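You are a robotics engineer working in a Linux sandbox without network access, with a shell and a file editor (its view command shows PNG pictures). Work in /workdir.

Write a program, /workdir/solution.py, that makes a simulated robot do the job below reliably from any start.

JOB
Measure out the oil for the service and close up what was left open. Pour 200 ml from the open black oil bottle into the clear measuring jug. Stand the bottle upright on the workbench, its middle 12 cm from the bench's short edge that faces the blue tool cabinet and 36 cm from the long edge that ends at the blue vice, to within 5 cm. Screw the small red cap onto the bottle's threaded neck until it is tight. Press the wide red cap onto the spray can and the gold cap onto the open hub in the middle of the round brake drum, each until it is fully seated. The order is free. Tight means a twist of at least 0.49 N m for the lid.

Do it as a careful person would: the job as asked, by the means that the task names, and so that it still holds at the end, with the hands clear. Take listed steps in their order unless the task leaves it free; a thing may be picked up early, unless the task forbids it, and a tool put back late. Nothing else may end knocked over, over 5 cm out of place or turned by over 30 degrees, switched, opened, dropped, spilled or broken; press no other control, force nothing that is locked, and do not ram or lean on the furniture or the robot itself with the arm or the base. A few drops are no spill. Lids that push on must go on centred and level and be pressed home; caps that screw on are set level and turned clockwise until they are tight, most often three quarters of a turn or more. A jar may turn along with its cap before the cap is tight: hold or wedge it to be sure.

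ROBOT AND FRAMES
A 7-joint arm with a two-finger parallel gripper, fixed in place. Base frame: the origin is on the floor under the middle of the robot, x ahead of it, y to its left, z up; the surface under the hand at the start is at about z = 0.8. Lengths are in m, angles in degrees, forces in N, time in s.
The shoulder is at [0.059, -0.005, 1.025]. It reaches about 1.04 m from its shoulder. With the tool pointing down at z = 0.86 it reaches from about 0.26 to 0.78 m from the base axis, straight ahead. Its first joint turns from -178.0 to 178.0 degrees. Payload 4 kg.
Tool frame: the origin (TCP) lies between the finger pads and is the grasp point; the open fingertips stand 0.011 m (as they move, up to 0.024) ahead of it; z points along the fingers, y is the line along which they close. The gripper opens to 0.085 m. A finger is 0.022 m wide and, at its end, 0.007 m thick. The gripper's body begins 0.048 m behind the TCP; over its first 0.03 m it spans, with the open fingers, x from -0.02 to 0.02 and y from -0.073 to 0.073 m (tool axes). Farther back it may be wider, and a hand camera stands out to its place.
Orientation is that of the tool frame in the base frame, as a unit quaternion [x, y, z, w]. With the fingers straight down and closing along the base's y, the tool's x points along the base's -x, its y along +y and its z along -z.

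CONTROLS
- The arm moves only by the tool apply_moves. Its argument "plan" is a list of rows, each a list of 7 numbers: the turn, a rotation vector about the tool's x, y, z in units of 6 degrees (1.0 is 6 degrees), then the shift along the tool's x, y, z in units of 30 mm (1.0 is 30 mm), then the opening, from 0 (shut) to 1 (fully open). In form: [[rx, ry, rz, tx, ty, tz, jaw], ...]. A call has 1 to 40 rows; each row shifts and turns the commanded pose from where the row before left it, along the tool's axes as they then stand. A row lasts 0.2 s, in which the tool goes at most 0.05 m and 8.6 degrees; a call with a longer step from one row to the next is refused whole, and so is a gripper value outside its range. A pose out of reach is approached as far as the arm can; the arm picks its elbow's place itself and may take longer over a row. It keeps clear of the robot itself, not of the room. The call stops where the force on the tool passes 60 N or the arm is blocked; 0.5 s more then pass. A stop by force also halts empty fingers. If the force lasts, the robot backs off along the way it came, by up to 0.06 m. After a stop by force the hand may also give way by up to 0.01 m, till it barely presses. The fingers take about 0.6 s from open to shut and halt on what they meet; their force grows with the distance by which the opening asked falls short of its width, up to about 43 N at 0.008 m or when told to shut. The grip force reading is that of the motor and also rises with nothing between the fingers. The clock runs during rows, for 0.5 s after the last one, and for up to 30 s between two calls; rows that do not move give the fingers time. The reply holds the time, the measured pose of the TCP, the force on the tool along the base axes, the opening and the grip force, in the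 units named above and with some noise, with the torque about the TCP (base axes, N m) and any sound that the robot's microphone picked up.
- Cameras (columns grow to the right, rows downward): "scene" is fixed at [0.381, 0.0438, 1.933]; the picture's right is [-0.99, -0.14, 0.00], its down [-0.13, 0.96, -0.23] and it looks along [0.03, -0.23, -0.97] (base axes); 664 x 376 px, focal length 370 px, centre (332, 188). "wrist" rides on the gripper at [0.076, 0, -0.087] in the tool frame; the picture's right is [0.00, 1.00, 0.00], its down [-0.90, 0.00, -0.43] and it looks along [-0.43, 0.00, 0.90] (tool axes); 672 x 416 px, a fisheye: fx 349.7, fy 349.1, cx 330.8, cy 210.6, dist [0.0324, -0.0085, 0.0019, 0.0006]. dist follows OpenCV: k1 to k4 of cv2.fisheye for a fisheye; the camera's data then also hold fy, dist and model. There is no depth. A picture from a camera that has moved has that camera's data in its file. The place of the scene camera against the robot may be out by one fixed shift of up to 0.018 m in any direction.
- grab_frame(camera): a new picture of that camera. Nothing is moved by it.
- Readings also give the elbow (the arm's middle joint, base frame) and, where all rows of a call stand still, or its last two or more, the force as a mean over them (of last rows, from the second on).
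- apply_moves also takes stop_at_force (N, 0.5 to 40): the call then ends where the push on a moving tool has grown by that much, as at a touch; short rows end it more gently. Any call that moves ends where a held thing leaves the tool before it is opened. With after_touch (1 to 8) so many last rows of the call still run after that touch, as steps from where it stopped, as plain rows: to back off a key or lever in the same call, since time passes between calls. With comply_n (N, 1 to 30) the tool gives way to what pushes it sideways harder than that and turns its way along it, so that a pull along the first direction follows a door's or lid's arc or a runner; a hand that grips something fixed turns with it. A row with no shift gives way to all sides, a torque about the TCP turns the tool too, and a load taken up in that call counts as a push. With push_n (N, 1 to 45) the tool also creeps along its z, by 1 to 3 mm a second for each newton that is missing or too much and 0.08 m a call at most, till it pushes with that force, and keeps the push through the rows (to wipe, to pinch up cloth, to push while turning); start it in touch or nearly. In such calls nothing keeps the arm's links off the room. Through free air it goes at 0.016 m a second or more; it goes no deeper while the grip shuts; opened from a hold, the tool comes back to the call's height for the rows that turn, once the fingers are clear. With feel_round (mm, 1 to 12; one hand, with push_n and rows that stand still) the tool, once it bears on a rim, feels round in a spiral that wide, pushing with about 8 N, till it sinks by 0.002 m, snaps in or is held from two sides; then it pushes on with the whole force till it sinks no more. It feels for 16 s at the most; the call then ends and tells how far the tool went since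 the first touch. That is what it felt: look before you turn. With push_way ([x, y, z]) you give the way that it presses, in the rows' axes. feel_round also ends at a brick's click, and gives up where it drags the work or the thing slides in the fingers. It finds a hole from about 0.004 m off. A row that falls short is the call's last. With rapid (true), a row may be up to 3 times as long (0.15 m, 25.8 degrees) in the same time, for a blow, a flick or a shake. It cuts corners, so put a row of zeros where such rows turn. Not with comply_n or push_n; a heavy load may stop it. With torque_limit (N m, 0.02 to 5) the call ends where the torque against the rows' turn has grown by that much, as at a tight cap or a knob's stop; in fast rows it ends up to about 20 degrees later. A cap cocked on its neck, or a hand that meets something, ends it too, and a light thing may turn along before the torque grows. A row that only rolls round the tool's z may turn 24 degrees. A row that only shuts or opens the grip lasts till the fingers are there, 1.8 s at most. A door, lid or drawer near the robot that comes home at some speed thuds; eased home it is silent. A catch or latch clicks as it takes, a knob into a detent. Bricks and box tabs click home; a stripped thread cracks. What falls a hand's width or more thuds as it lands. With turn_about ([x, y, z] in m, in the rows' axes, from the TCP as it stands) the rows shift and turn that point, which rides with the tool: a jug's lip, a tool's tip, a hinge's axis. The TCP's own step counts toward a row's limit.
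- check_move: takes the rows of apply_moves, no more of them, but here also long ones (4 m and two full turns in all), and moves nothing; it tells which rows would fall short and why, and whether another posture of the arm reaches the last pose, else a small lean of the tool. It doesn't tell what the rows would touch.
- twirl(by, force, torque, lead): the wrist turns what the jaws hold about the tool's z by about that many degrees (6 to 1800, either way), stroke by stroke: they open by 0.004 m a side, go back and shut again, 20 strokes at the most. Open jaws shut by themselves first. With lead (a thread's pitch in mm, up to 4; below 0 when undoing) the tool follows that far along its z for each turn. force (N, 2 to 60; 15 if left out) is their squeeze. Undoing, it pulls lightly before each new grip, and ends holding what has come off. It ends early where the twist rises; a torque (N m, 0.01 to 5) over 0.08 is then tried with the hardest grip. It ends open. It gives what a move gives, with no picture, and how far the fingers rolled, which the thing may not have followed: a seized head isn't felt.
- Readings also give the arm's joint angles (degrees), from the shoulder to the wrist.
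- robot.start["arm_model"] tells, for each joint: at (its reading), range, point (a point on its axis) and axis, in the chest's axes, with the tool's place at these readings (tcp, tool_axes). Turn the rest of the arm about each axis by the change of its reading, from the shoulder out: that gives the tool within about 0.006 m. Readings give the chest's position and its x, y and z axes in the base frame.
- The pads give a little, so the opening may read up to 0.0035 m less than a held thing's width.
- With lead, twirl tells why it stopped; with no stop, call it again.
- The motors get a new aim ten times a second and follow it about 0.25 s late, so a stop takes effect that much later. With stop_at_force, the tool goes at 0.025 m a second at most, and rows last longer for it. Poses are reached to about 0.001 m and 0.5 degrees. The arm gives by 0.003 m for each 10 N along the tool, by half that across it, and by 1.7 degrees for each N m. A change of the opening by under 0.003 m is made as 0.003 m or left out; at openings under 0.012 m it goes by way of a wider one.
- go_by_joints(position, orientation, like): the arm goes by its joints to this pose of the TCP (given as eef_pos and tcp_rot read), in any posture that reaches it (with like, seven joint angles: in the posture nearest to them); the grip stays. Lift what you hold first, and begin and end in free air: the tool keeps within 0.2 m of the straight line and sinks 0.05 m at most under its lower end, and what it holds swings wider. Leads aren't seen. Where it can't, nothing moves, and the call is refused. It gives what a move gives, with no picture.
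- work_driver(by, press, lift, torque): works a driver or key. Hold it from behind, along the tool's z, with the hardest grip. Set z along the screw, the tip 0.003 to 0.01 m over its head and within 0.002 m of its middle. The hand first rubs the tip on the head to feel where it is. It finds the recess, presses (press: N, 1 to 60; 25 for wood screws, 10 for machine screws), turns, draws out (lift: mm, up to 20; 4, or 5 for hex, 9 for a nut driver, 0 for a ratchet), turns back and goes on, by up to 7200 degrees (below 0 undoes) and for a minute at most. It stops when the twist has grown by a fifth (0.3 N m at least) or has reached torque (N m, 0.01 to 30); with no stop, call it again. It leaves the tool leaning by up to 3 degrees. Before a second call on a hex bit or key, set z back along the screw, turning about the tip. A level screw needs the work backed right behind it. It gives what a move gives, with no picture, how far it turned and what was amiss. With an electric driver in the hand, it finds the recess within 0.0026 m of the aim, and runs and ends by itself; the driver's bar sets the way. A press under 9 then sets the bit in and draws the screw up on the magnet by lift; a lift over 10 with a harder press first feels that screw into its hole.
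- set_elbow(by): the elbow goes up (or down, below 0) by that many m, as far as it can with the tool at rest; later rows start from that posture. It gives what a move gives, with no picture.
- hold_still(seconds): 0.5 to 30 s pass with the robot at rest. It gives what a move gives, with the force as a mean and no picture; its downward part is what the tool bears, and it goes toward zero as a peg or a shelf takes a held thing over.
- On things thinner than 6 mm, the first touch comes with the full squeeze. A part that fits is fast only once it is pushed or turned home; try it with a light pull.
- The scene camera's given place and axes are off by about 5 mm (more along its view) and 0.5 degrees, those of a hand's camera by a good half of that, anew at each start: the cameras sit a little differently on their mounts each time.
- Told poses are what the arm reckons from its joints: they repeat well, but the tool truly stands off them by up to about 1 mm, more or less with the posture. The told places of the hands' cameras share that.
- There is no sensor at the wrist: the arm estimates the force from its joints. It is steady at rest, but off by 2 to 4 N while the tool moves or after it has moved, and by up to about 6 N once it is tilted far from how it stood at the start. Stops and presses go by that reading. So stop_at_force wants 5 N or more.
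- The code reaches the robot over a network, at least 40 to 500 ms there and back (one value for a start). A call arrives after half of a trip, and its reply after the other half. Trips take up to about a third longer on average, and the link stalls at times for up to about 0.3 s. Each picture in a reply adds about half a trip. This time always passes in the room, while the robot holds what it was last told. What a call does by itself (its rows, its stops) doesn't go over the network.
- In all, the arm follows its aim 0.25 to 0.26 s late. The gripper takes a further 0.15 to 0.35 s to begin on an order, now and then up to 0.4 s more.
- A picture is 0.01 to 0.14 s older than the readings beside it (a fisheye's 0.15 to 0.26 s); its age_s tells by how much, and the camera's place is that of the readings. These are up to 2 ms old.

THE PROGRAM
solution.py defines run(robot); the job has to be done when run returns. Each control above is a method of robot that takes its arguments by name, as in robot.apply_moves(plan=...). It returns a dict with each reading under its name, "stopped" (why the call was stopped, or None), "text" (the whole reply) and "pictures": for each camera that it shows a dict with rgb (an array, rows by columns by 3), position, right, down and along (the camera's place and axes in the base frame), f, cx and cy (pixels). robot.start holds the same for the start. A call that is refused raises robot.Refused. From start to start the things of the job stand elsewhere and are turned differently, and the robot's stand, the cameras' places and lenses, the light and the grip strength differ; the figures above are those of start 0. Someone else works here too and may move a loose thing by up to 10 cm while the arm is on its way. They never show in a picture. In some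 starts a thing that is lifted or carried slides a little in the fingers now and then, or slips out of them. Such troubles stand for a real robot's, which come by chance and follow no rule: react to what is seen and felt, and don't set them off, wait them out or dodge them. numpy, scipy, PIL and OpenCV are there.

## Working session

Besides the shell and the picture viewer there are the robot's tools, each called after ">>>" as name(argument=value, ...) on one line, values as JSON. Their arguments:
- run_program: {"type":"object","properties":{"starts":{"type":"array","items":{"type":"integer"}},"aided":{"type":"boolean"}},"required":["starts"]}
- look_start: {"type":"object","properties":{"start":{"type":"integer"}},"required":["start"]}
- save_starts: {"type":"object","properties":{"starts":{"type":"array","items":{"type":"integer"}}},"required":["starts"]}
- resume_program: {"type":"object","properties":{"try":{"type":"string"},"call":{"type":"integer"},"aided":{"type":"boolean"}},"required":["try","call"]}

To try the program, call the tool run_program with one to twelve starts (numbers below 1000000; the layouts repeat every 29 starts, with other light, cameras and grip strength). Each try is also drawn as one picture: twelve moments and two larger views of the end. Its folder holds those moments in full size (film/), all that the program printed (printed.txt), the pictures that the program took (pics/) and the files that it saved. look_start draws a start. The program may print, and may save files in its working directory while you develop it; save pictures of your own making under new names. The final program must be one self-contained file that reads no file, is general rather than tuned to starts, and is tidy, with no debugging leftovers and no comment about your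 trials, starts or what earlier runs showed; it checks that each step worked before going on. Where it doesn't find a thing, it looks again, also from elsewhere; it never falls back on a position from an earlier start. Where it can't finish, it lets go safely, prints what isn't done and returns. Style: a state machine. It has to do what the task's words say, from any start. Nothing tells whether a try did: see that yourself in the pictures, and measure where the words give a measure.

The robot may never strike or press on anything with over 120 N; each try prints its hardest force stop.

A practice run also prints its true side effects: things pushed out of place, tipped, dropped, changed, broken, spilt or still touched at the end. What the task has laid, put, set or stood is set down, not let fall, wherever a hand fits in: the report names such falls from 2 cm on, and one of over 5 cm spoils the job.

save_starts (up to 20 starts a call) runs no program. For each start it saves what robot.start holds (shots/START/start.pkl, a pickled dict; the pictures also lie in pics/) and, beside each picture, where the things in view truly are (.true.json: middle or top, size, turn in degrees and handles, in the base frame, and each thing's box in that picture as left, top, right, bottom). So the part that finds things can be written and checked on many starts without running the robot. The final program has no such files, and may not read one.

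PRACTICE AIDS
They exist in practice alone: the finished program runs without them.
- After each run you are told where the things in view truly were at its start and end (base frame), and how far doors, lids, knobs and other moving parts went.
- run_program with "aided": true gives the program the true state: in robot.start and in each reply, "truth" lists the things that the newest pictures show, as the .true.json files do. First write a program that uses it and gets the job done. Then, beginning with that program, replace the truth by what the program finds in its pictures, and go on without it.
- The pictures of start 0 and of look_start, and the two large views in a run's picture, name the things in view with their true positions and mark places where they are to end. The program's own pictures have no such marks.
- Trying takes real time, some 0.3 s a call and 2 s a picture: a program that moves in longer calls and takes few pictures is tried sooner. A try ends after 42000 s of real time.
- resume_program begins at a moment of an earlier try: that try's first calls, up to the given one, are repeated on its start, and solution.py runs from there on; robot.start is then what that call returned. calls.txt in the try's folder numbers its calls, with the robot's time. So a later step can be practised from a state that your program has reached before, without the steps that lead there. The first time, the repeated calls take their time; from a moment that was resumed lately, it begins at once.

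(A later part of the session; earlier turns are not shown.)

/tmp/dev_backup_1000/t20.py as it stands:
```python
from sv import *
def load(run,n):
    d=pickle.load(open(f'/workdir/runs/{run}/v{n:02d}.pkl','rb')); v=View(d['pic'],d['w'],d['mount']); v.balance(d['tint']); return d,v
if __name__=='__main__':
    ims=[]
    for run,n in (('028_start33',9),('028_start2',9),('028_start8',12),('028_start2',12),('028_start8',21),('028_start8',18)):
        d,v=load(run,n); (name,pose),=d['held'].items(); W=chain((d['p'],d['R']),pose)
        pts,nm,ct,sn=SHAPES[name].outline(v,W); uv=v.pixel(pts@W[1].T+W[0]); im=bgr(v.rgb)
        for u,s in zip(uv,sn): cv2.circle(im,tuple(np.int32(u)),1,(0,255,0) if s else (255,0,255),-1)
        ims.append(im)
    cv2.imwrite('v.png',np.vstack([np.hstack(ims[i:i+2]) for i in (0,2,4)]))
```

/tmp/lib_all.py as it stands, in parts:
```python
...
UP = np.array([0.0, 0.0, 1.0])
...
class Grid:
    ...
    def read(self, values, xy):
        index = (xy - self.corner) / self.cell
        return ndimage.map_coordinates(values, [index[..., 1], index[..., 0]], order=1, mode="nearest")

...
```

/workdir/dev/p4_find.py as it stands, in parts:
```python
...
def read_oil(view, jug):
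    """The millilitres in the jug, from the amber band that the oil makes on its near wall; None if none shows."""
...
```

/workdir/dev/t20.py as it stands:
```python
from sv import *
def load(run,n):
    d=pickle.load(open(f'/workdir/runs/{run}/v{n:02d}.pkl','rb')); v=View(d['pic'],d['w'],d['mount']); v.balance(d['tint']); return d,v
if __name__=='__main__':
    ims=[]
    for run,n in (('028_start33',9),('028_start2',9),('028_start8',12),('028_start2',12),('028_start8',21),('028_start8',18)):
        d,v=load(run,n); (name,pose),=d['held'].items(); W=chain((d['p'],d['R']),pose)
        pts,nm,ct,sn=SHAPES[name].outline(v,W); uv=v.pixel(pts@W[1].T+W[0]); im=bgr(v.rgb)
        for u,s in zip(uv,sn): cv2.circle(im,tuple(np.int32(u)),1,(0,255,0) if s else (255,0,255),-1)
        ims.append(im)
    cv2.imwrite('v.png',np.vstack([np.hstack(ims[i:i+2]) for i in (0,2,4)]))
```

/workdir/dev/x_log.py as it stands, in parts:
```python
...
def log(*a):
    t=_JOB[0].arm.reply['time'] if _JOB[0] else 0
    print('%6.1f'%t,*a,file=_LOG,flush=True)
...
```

View /workdir/dev/v.png

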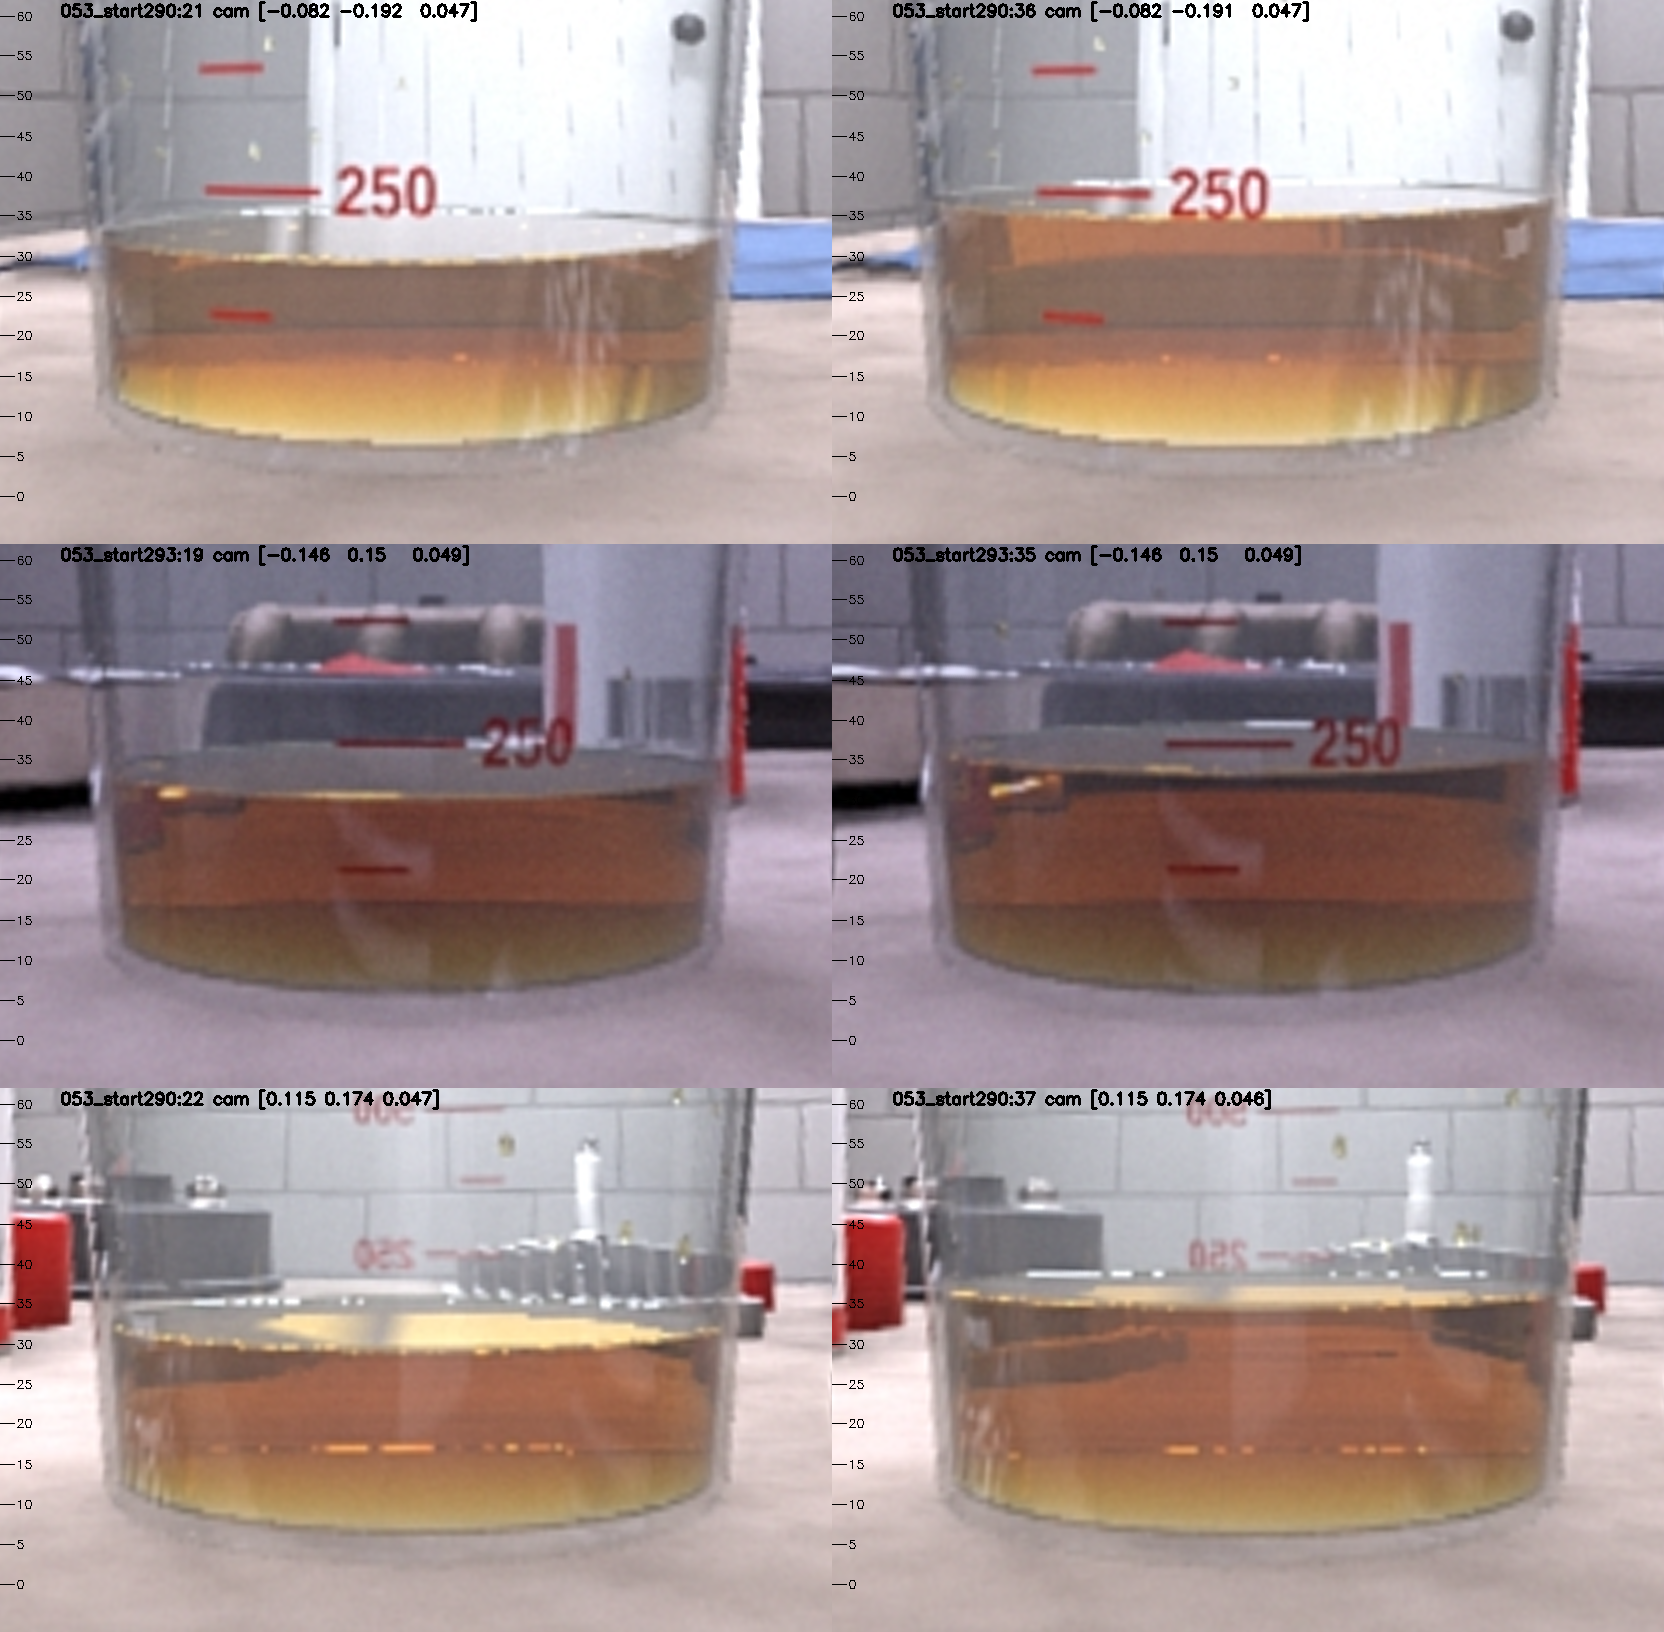

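```bash
cd /workdir/dev
sed -n 294,308p p4_find.py; cat lib.py | head -20; cat > t60.py <<'EOF'
from t20 import *
import re,glob
def sets(run):
    S,last=[],-9
    for m in re.finditer(r'v(\d+) OIL ([\d.]+|None)',open(f'/workdir/runs/{run}/log.txt').read()):
        n=int(m[1])
        if n!=last+1: S.append([])
        S[-1].append(n); last=n
    return S
TRUE={('053_start290',16):175,('053_start290',31):225,('053_start293',15):192,('053_start293',30):219}
G=read_oil.__globals__; old=(G['jug_radius'],G['jug_millilitres'])
def use(r0,k,foot):
    G['jug_radius']=lambda h:r0+k*h; G['jug_millilitres']=lambda l:1e6*np.pi/(3*k)*((r0+k*l)**3-(r0+k*0.0031)**3); G['BAND_FOOT']=foot
for run in ['053_start290','053_start293']+sorted(r.split('/')[-1] for r in glob.glob('/workdir/runs/041_*')):
    for S in sets(run):
        L=[load(run,n) for n in S]; out=[]
        for par in ((0.0466,0.072,0.001),(0.0483,0.062,0.001)):
            use(*par); out.append([(lambda r:r and round(r))(read_oil(v,d['things']['jug'][0])) for d,v in L])
        print(run,S[0],'true',TRUE.get((run,S[0])),*out,'dist',[round(float(np.linalg.norm(v.place-d['things']['jug'][0]-0.03*UP)),2) for d,v in L])
EOF
python3 t60.py
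```

```text
    return len(bench) > 50 and shade < 0.92 * np.median(bench)


# The heights of the jug's floor, and of where the oil's band seems to begin.
JUG_FLOOR, BAND_FOOT = 0.0031, 0.001


def jug_radius(height):
    return 0.0466 + 0.072 * height


def jug_millilitres(level):
    return 1e6 * np.pi / (3 * 0.072) * (jug_radius(level) ** 3 - jug_radius(JUG_FLOOR) ** 3)


import glob,pickle,json,sys,time
def loadlib(g,extra=()):
    src=''.join(open(f).read() for f in sorted(glob.glob('/workdir/dev/p[0-9]_*.py'))+list(extra))
    open('/tmp/lib_all.py','w').write(src)
    exec(compile(src,'/tmp/lib_all.py','exec'),g)
class Still:
    class Refused(Exception): pass
    def __init__(s,i): s.start=pickle.load(open(f'/workdir/shots/{i}/start.pkl','rb'))
import numpy as np
from scipy.spatial.transform import Rotation as _R
class Dry(Still):
    """kinematics-only stand-in"""
    def __init__(s,i,K):
        super().__init__(i); s.kin=K(s.start); s.q=np.radians(s.start['joint angles']); s.w=0.085; s.t=0; s.log=[]; s.sync()
    def sync(s):
        p,R=s.kin.forward(s.q)[:2]; s.p,s.R=p[0],R[0]
    def rep(s,stopped=None):
        s.log.append(s.q.copy())
        return {'time':s.t,'eef_pos':s.p.tolist(),'tcp_rot':_R.from_matrix(s.R).as_quat().tolist(),'joint angles':np.degrees(s.q).tolist(),'gripper_width':s.w,'grasp_force':0,'stopped':stopped,'text':'','force':[0,0,0],'mean force':[0,0,0],'torque':[0,0,0],'pictures':{}}
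    def go_by_joints(s,position,orientation,like): s.q=np.radians(like); s.sync(); s.t+=3; return s.rep()
053_start290 16 true 175 [160, 164, 172, 167] [170, 172, 188, 183] dist [0.28, 0.28, 0.28, 0.28]
053_start290 31 true 225 [200, 208, 213, 213] [213, 217, 222, 231] dist [0.28, 0.28, 0.28, 0.28]
053_start293 15 true 192 [171, 177, 175] [177, 185, 182] dist [0.28, 0.28, 0.28]
053_start293 30 true 219 [194, 203, 201, 199] [205, 213, 212, 208] dist [0.28, 0.28, 0.28, 0.28]
041_start290 25 true None [183, 188, 204, 190] [193, 198, 207, 204] dist [0.28, 0.28, 0.28, 0.28]
041_start290 36 true None [221, 207, 212, 209] [233, 217, 221, 217] dist [0.28, 0.28, 0.28, 0.28]
041_start291 22 true None [185, 187, 183] [198, 193, 191] dist [0.28, 0.28, 0.28]
041_start291 32 true None [203, 203, 206] [215, 210, 211] dist [0.28, 0.28, 0.28]
041_start293 24 true None [166, 172, 174] [174, 182, 181] dist [0.28, 0.28, 0.28]
041_start293 34 true None [192, 196, 200] [202, 207, 207] dist [0.28, 0.28, 0.28]
041_start300 24 true None [165, 165, 162] [174, 171, 172] dist [0.28, 0.28, 0.28]
041_start300 34 true None [191, 192, 195] [201, 200, 206] dist [0.28, 0.28, 0.28]
041_start304 25 true None [166, 168, 164] [173, 174, 173] dist [0.28, 0.28, 0.28]
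041_start304 35 true None [198, 204, 201] [209, 214, 211] dist [0.28, 0.28, 0.28]
041_start306 40 true None [161, 165, 166] [170, 171, 169] dist [0.29, 0.29, 0.29]
041_start306 50 true None [195, 196, 196] [202, 203, 204] dist [0.29, 0.29, 0.29]
041_start309 23 true None [161, 161, 165] [168, 171, 173] dist [0.28, 0.28, 0.28]
041_start309 34 true None [197, 199, 198] [209, 209, 206] dist [0.28, 0.28, 0.28]
041_start312 23 true None [174, 180, 165, 181] [181, 190, 170, 184] dist [0.28, 0.28, 0.28, 0.28]
041_start312 34 true None [198, 195, 222, 206, 200] [206, 207, 206, 214, 210] dist [0.28, 0.28, 0.28, 0.28, 0.28]
041_start315 25 true None [172, 165, 164] [176, 173, 173] dist [0.28, 0.28, 0.28]
041_start315 35 true None [207, 201, 206] [214, 209, 216] dist [0.28, 0.28, 0.28]
041_start318 23 true None [175, 179, 179] [182, 187, 186] dist [0.28, 0.28, 0.28]
041_start318 33 true None [185, 192, 195, 190] [194, 200, 203, 195] dist [0.28, 0.28, 0.28, 0.28]
```

```bash
cd /workdir; ls; ls dev; wc -l dev/p*.py; cat dev/build.sh
```

```text
__pycache__
dev
pics
runs
shots
solution.py
start0
bak
bak2
bak3
base0.py
build.sh
cam0.py
dbg1.py
dbg2.py
dbg3.py
dry.py
dryall.py
e60.py
e61.py
e62.py
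e63.py
e64.py
e65.py
ed.py
exp1.py
exp10.py
exp11.py
exp12.py
exp13.py
exp14.py
exp15.py
exp16.py
exp17.py
exp18.py
exp2.py
exp3.py
exp4.py
exp5.py
exp6.py
exp7.py
exp8.py
exp9.py
grid.py
kin0.py
layouts.json
lib.py
m_scene0.png
m_scene1.png
m_scene2.png
m_wrist0.png
m_wrist1.png
m_wrist2.png
mklay.py
mkresume.py
mont.py
old_p6.txt
p1_geometry.py
p2_motion.py
p3_view.py
p4_find.py
p5_eye.py
p6_job.py
pk.py
plan29.py
show.py
solution_045.py
sv.py
t1.py
t10.py
t11.py
t12.py
t13.py
t14.py
t15.py
t16.py
t2.py
t20.py
t21.py
t22.py
t23.py
t24.py
t25.py
t26.py
t27.py
t28.py
t29.py
t3.py
t30.py
t31.py
t32.py
t33.py
t34.py
t35.py
t36.py
t37.py
t38.py
t39.py
t4.py
t40.py
t41.py
t42.py
t43.py
t44.py
t45.py
t46.py
t47.py
t48.py
t49.py
t5.py
t50.py
t51.py
t52.py
t53.py
t54.py
t55.py
t56.py
t57.py
t58.py
t59.py
t6.py
t60.py
t7.py
t8.py
t9.py
tr.py
v.png
v0.png
v1.png
v2.png
v_bottle.png
v_can.png
v_drum.png
v_jug.png
v_vice.png
x_cal.py
x_log.py
x_nopour.py
x_oilviews.py
x_plans.py
x_reach.py
x_resume.py
x_survey.py
x_t.py
x_truth.py
x_weigh.py
   110 dev/p1_geometry.py
   357 dev/p2_motion.py
   192 dev/p3_view.py
   327 dev/p4_find.py
   325 dev/p5_eye.py
   750 dev/p6_job.py
     7 dev/pk.py
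    50 dev/plan29.py
  2118 total
#!/bin/bash
# usage: build.sh [extra files]  -> /workdir/solution.py
cd /workdir/dev && cat p[0-9]_*.py "$@" > ../solution.py && python3 -m py_compile ../solution.py
```

```bash
cd /workdir; cat dev/p6_job.py | sed -n 1,420p
```

```text
# --------------------------------------------------------------------------------------------------------- oil

OIL_WANTED, OIL_NEWTONS_PER_ML = 200, 0.00853
DRY_TILT, STEEPEST = 55, 102
# The millilitres that the bottle keeps at each tilt, with a broad side down.
TILTS = (0, 45, 60, 65, 70, 73, 76, 78, 80, 82, 94, STEEPEST)
KEPT = (949, 940, 913, 890, 852, 817, 765, 717, 648, 564, 84, 0)


class Gauge:
    """Reckons how much oil has run out, by weighing many guesses of the bottle's fill and of the flow."""

    def __init__(self, poured=0.0, left=None):
        """Begins with what is in the jug, and with what an earlier gauge took to be left in the bottle."""
        guesses = np.meshgrid(np.arange(150.0, 940, 3), np.geomspace(8, 26, 9), (0.85, 0.93, 1, 1.08, 1.16))
        self.left, self.briskness, self.scale = (guess.ravel() for guess in guesses)
        self.out = np.full(len(self.left), poured)
        self.misfit = ((self.left - left) / 25) ** 2 if left else 0 * self.left
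        self.time, self.rest = 0.0, []

    def excess(self, tilt):
        """What each guess has over the lip's level."""
        return np.maximum(0, self.scale * (self.left - np.interp(tilt, TILTS, KEPT)))

    def flow(self, tilt):
        return self.briskness * (self.excess(tilt) / 100) ** 1.5

    def advance(self, tilt, time):
        """Lets the oil run at this tilt up to a time."""
        for _ in range(8):
            flowed = self.flow(tilt) * max(0, time - self.time) / 8
            self.out, self.left = self.out + flowed, self.left - flowed / self.scale
        self.time = max(time, self.time)

    def weigh(self, newtons):
        """Takes in a force reading. Only those of one rest can be compared, since any move shifts them."""
        self.rest.append(newtons / OIL_NEWTONS_PER_ML - self.out)

    def misfits(self):
        return self.misfit + (len(self.rest) * np.var(self.rest, 0) / 3.0 ** 2 if self.rest else 0)

    def end_rest(self):
        self.misfit, self.rest = self.misfits(), []

    def weights(self):
        misfits = self.misfits()
        weights = np.exp((misfits.min() - misfits) / 2)
        return weights / weights.sum()

    def poured(self, tilt, ahead):
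        """The millilitres that will be in the jug so many seconds ahead."""
        return float(self.weights() @ (self.out + ahead * self.flow(tilt)))

    def head(self, tilt):
        return float(self.weights() @ self.excess(tilt))

    def remains(self):
        return float(self.weights() @ self.left)

    def tilt_for(self, excess):
        """The tilt at which this much, and hardly more, stands over the lip's level."""
        order = np.argsort(self.left)
        most = self.left[order][np.searchsorted(np.cumsum(self.weights()[order]), 0.97)]
        return float(np.interp(most - excess, KEPT[::-1], TILTS[::-1]))


# --------------------------------------------------------------------------------------------------------- job

# How a thing is held: its width as the jaws read it, the opening asked, the fingers' height over its foot.
Hold = namedtuple("Hold", "width ask low")
HOLDS = {"gold cap": Hold(0.0496, 0, 0.012), "wide cap": Hold(0.0625, 0.056, 0.012),
         "small cap": Hold(0.0393, 0, 0.003), "can": Hold(0.066, 0.06, 0.108), "bottle": Hold(0.033, 0, 0.199)}
SIDE_HOLD, FALLEN_GOLD_HOLD = Hold(0.0552, 0, 0.125), Hold(0.053, 0, 0.012)
# Where the hand can't stand a cap upright: the tilts and the heights over the bench at which it may be left instead.
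# The red caps then lie on their sides; the gold one, which can't, topples onto its foot.
HALFWAY = {"wide cap": [(90, 0)], "small cap": [(90, 0)], "gold cap": [(44, 0.018), (48, 0.018), (52, 0.018)]}
# Each thing that is carried, as balls about its foot.
LOADS = {"gold cap": np.array([[0, 0, 0.015, 0.028]]), "wide cap": np.array([[0, 0, 0.022, 0.036]]),
         "small cap": np.array([[0, 0, 0.011, 0.021]]),
         "can": np.array([[0, 0, z, 0.033] for z in (0.02, 0.055, 0.09, 0.128)]),
         "bottle": np.array([[x, 0, z, 0.029] for x in (-0.032, 0, 0.032) for z in (0.02, 0.052, 0.084, 0.116, 0.148)]
                            + [[0, 0, 0.2, 0.022]])}
KILOGRAMS = {"gold cap": 0.05, "wide cap": 0.01, "small cap": 0.01, "can": 0.3, "bottle": 0.78}
OPEN = 0.085
TIGHT_TORQUE = 0.49
GOAL_FROM_CORNER = np.array([-0.12, -0.36, 0])
WEDGE_FROM_VICE = np.array([-0.092, -0.035, 0])
DUTIES = {"gold cap": "the gold cap is not pressed home on the hub",
          "wide cap": "the wide cap is not pressed home on the spray can",
          "oil": "the oil is not measured out",
          "small cap": "the small cap is not tight on the bottle",
          "bottle": "the bottle does not stand at its place"}
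AFTER = {"small cap": "oil", "bottle": "small cap"}
# The failures after which a duty is given up. Those with an empty hand count twice, as they tend to recur.
PATIENCE = 10


def top_grip(name, azimuth, lean):
    """The tool's pose that holds a round thing from above, about the thing's foot."""
    hold, rot = HOLDS[name], leaning(azimuth, lean)
    edge = 0.011 * min(1, lean / 25)
    height = hold.low + (0.011 - edge) * np.sin(np.radians(lean))
    return height * UP - rot @ [-edge, 0, fingertip(hold.width)], rot


def side_grip(end, pitch):
    """The tool's pose that holds the bottle by its broad faces, coming from one end."""
    return SIDE_HOLD.low * UP - 0.026 * heading(end), leaning(end, 90 - pitch)


def tip_grip(name, tilt, azimuth, lean, width):
    """The tool's pose, about the foot of a fallen cap, that takes it with the very fingertips."""
    rot = turn([0, 1, 0], -tilt) @ leaning(azimuth, lean)
    pinch = 0.008 if name == "gold cap" and tilt > 135 else SHAPES[name].height / 2
    return pinch * UP - (fingertip(width) + 0.011 - SHAPES[name].height / 2) * rot[:, 2], rot


def tipped(jug, way, side, tilt):
    """The bottle's pose when it tips toward the azimuth way, one broad side down, its lip over the jug."""
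    rot = turn(UP, way + 90 * side) @ turn([1, 0, 0], side * tilt)
    height = np.interp(tilt, (0, 30, 45, 60, 75, 100), (0.315, 0.285, 0.26, 0.235, 0.21, 0.195))
    lip = jug + height * UP - np.interp(tilt, (0, 30, 45), (0.11, 0.05, 0.02)) * heading(way)
    return lip - rot @ [0, -side * 0.0165, 0.21], rot


def standing(grip, foot, azimuth):
    """The tool's pose, facing the azimuth, at which a thing in this grip stands upright on a place."""
    return chain((foot, turn(UP, azimuth - facing(grip[1]))), grip)


def as_load(name, pose):
    """A thing's balls in the tool frame, given its pose there."""
    balls = LOADS[name]
    masses = np.full(len(balls), KILOGRAMS[name] / len(balls))
    return np.column_stack([balls[:, :3] @ pose[1].T + pose[0], balls[:, 3], masses])


def ways_to_take(name, pose, grips, back=0.0):
    """Paths down to each grip on a thing and up again, beginning where the fingers are well above it."""
    top, paths = max((part @ pose[1][2]).max() for part in SHAPES[name].parts) + pose[0][2], []
    for grip in grips:
        tool = chain(pose, grip)
        before, lift = backed(tool, back), top - tool[0][2] + 0.06
        paths.append([raised(before, lift), raised(before, lift / 2), before, tool, raised(tool, 0.05)])
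    return paths


def ways_down(poses, grip):
    """Paths that bring a thing in this grip down to each pose, and take the empty hand away."""
    downs = [chain(pose, grip) for pose in poses]
    return [[raised(down, 0.12), raised(down, 0.06), down] + [raised(backed(down, 0.02), by) for by in (0, 0.08, 0.17)]
            for down in downs]


def ways_to_pour(jug, grip):
    """Paths that tip the bottle over the jug, their costs, and for each the first arguments of tipped()."""
    choices = list(product([jug + lift * UP for lift in (0, 0.035, 0.07)], range(0, 360, 10), (1, -1)))
    tilts = np.linspace(0, STEEPEST, 8)
    return ([[chain(tipped(*choice, tilt), grip) for tilt in tilts] for choice in choices],
            [50 * (place - jug)[2] for place, _, _ in choices], choices)


class Job:
    """The state machine. Each state is a method that returns the next state; a Trouble leads to recover."""

    def __init__(self, robot):
        self.robot, self.room = robot, Room()
        self.arm = Arm(robot, self.room)
        self.eye = Eye(robot, self.arm, self.room)
        self.oil, self.oil_left, self.oil_unread = 0.0, None, False
        self.todo, self.duty = list(DUTIES), "survey"
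        self.seated = set()
        self.failures, self.moves = Counter(), Counter()
        self.can_stood = self.spout = None

    def run(self):
        state = self.survey
        while state:
            try:
                state = state()
            except (Trouble, self.robot.Refused, LookupError, ValueError) as trouble:
                print("%s: %s" % (state.__name__, trouble))
                self.failures[self.duty] += 1 if self.eye.held else 2
                state = self.recover if sum(self.failures.values()) < 8 * PATIENCE else None
        for duty in self.todo:
            print("Not done:", DUTIES[duty])

    # States: the course of the job

    def survey(self):
        """Finds the things on the bench, looking again from other places for those that are missed."""
        self.duty = "survey"
        covered = self.seated | {CAPS[name].seat for name in self.seated - {"small cap"}}
        names = [name for name in LOOSE if name not in covered]
        for swing in (0, 12, -12):
            names = self.eye.survey(names, swing + 2 * self.failures["survey"])
            if not names:
                break
        return self.choose

    def choose(self):
        hopeful = [duty for duty in self.todo if self.failures[duty] < PATIENCE]
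        ready = [duty for duty in hopeful if AFTER.get(duty) not in hopeful]
        if not ready:
            return self.finish
        self.duty = min(ready, key=lambda duty: (duty not in self.seated, self.failures[duty]))
        if self.duty in self.seated:
            return self.wedge if self.duty == "small cap" else self.check_cap
        if self.duty == "oil":
            return self.check_oil if self.oil_unread else self.take_bottle
        return self.check_bottle if self.duty == "bottle" else self.take_cap

    def recover(self):
        """Frees the hand of whatever it still holds, and begins anew with a look at the bench."""
        arm = self.arm
        arm.wait()
        name = next(iter(self.eye.held), None)
        if name and arm.grips() and name not in self.seated:
            self.moves["unload"] += 1
            if self.moves["unload"] < 4:
                self.unload(name)
            else:
                arm.touch(raised(arm.pose, -0.5), 7)
        self.moves["unload"] = 0
        self.let_go()
        for _ in range(2):
            arm.rise(0.05)
        return self.survey if self.failures["survey"] < PATIENCE else self.finish

    def finish(self):
        self.arm.rise(0.05)

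    # States: the caps

    def take_cap(self):
        name, cap = self.duty, CAPS[self.duty]
        seat = self.eye.place_of(cap.seat)
        pose = self.eye.look_at(name)
        if name != "small cap" and self.eye.on_seat(name):
            self.seated.add(name)
            return self.check_cap
        if slant(pose) > 1 or self.eye.perched(name):
            return self.fetch_cap
        grips, costs = [], []
        for lean in (0,) if name == "small cap" else (0, 15, 25, 35, 45, 55):
            grip = top_grip(name, 0, lean)
            onward = self.arm.price(self.ways_onto(seat, grip), skip=(cap.seat, name), load=as_load(name, undo(grip)))
            grips += [top_grip(name, azimuth, lean) for azimuth in AROUND]
            costs += [onward + lean / 60] * len(AROUND)
        if min(costs) == np.inf:
            raise Trouble("the hand can't get at the %s" % cap.seat)
        if self.price_of_taking(name, pose, grips, costs) == np.inf:
            return self.take_cap if self.shift_can(name, grips, costs) else self.fetch_cap
        self.arm.sounds = ""
        self.take(name, grips, costs, HOLDS[name])
        return self.set_cap

    def fetch_cap(self):
        """Brings a cap that has fallen over, or stands in an awkward place, to a free place and nearer to upright."""
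        name, eye = self.duty, self.eye
        self.count(name, 14, "the %s does not come to stand upright" % name)
        pose, height, back = eye.things[name], SHAPES[name].height, 0.03 * eye.perched(name)
        ways = [(FALLEN_GOLD_HOLD if name == "gold cap" else HOLDS[name], (0, 180))]
        if tilt_of(pose) == 90 and not back:
            ways.append((Hold(height, height - 0.008, 0), (90, -90)))
        spins = [turn(UP, spin) for spin in (AROUND if back or is_level(pose) else (0,))]
        poses, prices = self.spare_poses(name)
        for hold, azimuths in ways:
            grips, costs, plain = [], [], []
            for azimuth, lean in product(azimuths, (-52, -45, -35, 0, 20, 35, 45, 55, 68)):
                grip = tip_grip(name, slant(pose), azimuth, lean, hold.width)
                onward = self.arm.price(ways_down(poses, grip), prices, skip=(name, "bench"))
                for spin in spins:
                    grips.append(chain((np.zeros(3), spin), grip))
                    costs.append(onward + abs(lean) / 100 + 10 * abs(pose[1][2] @ grips[-1][1][:, 1]))
                    plain.append(grip)
            if self.price_of_taking(name, pose, grips, costs, back) < np.inf:
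                self.hold(name, undo(plain[self.take(name, grips, costs, hold, back)]))
                self.put_down(name, poses, prices)
                return self.take_cap
        raise Trouble("the hand can't get at the %s" % name)

    def set_cap(self):
        arm, eye, name, cap = self.arm, self.eye, self.duty, CAPS[self.duty]
        paths = self.ways_onto(eye.place_of(cap.seat), undo(eye.held[name]))
        path = paths[arm.reach(paths, skip=(cap.seat,))]
        view = self.watch_load(name)
        moved = eye.spot(cap.seat, view)
        if moved is None:
            raise Trouble("the %s is not where it was" % cap.seat)
        if moved > 0.015:
            return self.set_cap
        foot = at(eye.place_of(cap.seat), cap.home)
        home = standing(undo(eye.held[name]), foot, facing(path[2][1]))
        arm.trace([raised(home, cap.rim - cap.home + 0.03)])
        arm.trace([raised(home, cap.rim - cap.home + 0.008)], 0.02)
        arm.touch(raised(home, -0.003), 7)
        if arm.p[2] > home[0][2] + 0.0065:
            arm.press(10, 5, feel_round=6)
        self.check_hold(name, HOLDS[name])
        if arm.p[2] > home[0][2] + 0.0065:
            raise Trouble("the %s does not go onto its seat" % name)
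        self.seated.add(name)
        if name == "small cap":
            return self.run_down
        eye.note(name, (foot, LEVEL))
        arm.press(cap.push, 10)
        self.let_go()
        arm.withdraw(0.08)
        return self.check_cap

    def check_cap(self):
        """A push-on cap is home when it shows on its seat and has been heard to snap."""
        self.seated.discard(self.duty)
        self.eye.look_at(self.duty)
        if not self.eye.perched(self.duty):
            raise Trouble("the %s has come off its seat" % self.duty)
        self.seated.add(self.duty)
        if "snap" not in self.arm.sounds:
            return self.press_cap
        self.todo.remove(self.duty)
        return self.choose

    def press_cap(self):
        """Presses the cap home from above with the shut fingertips."""
        arm, name = self.arm, self.duty
        top = self.eye.place_of(name) + SHAPES[name].height * UP
        choices = [(azimuth, lean) for azimuth in AROUND for lean in (0, 15, 25, 35, 45)]
        paths = []
        for azimuth, lean in choices:
            rot = leaning(azimuth, lean)
            tool = top - rot @ [-0.011 * min(1, lean / 10), 0, fingertip(0.01)], rot
            paths.append([raised(tool, 0.06), raised(tool, 0.006), raised(tool, -0.01)])
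        path = paths[arm.reach(paths, [lean / 60 for _, lean in choices], skip=(name, CAPS[name].seat))]
        arm.grip(0)
        arm.trace([path[1]], 0.02)
        for force in (15, 25, 35, 45):
            if "snap" not in arm.sounds:
                arm.press(force, 12)
        arm.withdraw(0.06)
        arm.grip(OPEN)
        if "snap" not in arm.sounds:
            raise Trouble("the %s did not snap home" % name)
        return self.check_cap

    def run_down(self):
        """Turns the small cap down its thread, until the bottle goes round with it."""
        arm, eye = self.arm, self.eye
        for _ in range(4):
            before = eye.things["bottle"]
            arm.roll([10] * 29, push_n=CAPS["small cap"].push)
            view = eye.past_load(eye.snap())
            guesses = [(before[0], turn(UP, yaw)) for yaw in range(0, 180, 20)]
            pose, quality = best_fit(SHAPES["bottle"], [view], guesses, level_spread(0.008, 12))
            if quality < SHAPES["bottle"].sure:
                raise Trouble("the bottle does not show under the hand")
            eye.note("bottle", pose)
            if abs(wrapped(azimuth_of(pose[1][:, 0]) - azimuth_of(before[1][:, 0]), 180)) > 8:
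                self.let_go()
                arm.withdraw(0.05)
                return self.wedge
            arm.grip(0.06)
            arm.withdraw(0.0)
            arm.roll([-20] * 14 + [-10])
            arm.grip(0)
        raise Trouble("the small cap does not take the thread")

    def wedge(self):
        """Carries the bottle by its cap to the vice, whose back keeps it from turning, and tightens the cap there."""
        arm, eye = self.arm, self.eye
        start, vice = eye.look_at("bottle"), eye.things["vice"]
        back = (start[0] if apart(start[0], self.goal()) < 0.025 else self.goal()), start[1]
        grips = [raised(top_grip("small cap", end, 0), CAPS["small cap"].home - 0.008) for end in (0, 180)]
        paths, costs, choices = [], [], []
        for grip in grips:
            for yaw in (90, -90):
                for lift, aside in ((0.022, 0.02), (0.022, 0.035), (0.022, 0.005), (0.05, 0.02), (0.1, 0.02)):
                    end = chain(vice, (WEDGE_FROM_VICE, turn(UP, yaw)))
                    near = end[0] + vice[1] @ [-aside, 0, 0], end[1]
                    far = near[0] + vice[1] @ [0, -0.07, 0], end[1]
                    way = [start, *line(start, far, count=5), *line(far, near, count=2), *line(near, far, count=2),
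                           *line(far, back, count=5)]
                    way = [chain(raised(pose, lift), grip) for pose in way]
                    paths.append([raised(way[0], 0.03), *way[:8], rolled(way[7], 50), *way[7:]])
                    costs.append(20 * lift)
                    choices.append((grip, chain(end, grip)))
        index = arm.reach(paths, costs, skip=("bottle", "bench"), load=as_load("bottle", undo(grips[0])),
                          laden=set(range(1, 18)) - {9}, wanted=0.015, least=0.002)
        path, (grip, snug) = paths[index], choices[index]
        if arm.touch(chain(start, grip), 10):
            raise Trouble("the hand met something on its way to the small cap")
        arm.grip(0)
        self.hold("bottle", undo(grip))
        self.check_hold("small cap", HOLDS["small cap"])
        arm.trace(path[1:9], 0.015, 5)
        self.watch_load("bottle")
        if np.linalg.norm(eye.held["bottle"][0] - undo(grip)[0]) > 0.008:
            raise Trouble("the bottle has slid in the fingers")
        tight = self.tighten(snug, vice[1])
        self.hold("bottle", rolled(eye.held["bottle"], facing(path[8][1]) - facing(arm.rot)))
        arm.trace([(path[12][0], arm.rot), *path[12:]], 0.012, 4)
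        self.watch_load("bottle")
        self.set_down("bottle", standing(undo(eye.held["bottle"]), back[0], facing(arm.rot)))
        arm.withdraw(0.08)
        if not tight:
            raise Trouble("the small cap did not come tight")
        self.todo.remove("small cap")
        return self.choose

    # States: the bottle and the oil

    def check_bottle(self):
        if apart(self.eye.look_at("bottle")[0], self.goal()) > 0.038:
            return self.take_bottle
        self.todo.remove("bottle")
        return self.choose

    def take_bottle(self):
        self.count("take " + self.duty, 14, "the bottle has been taken up too often")
        bottle = self.eye.look_at("bottle")
```

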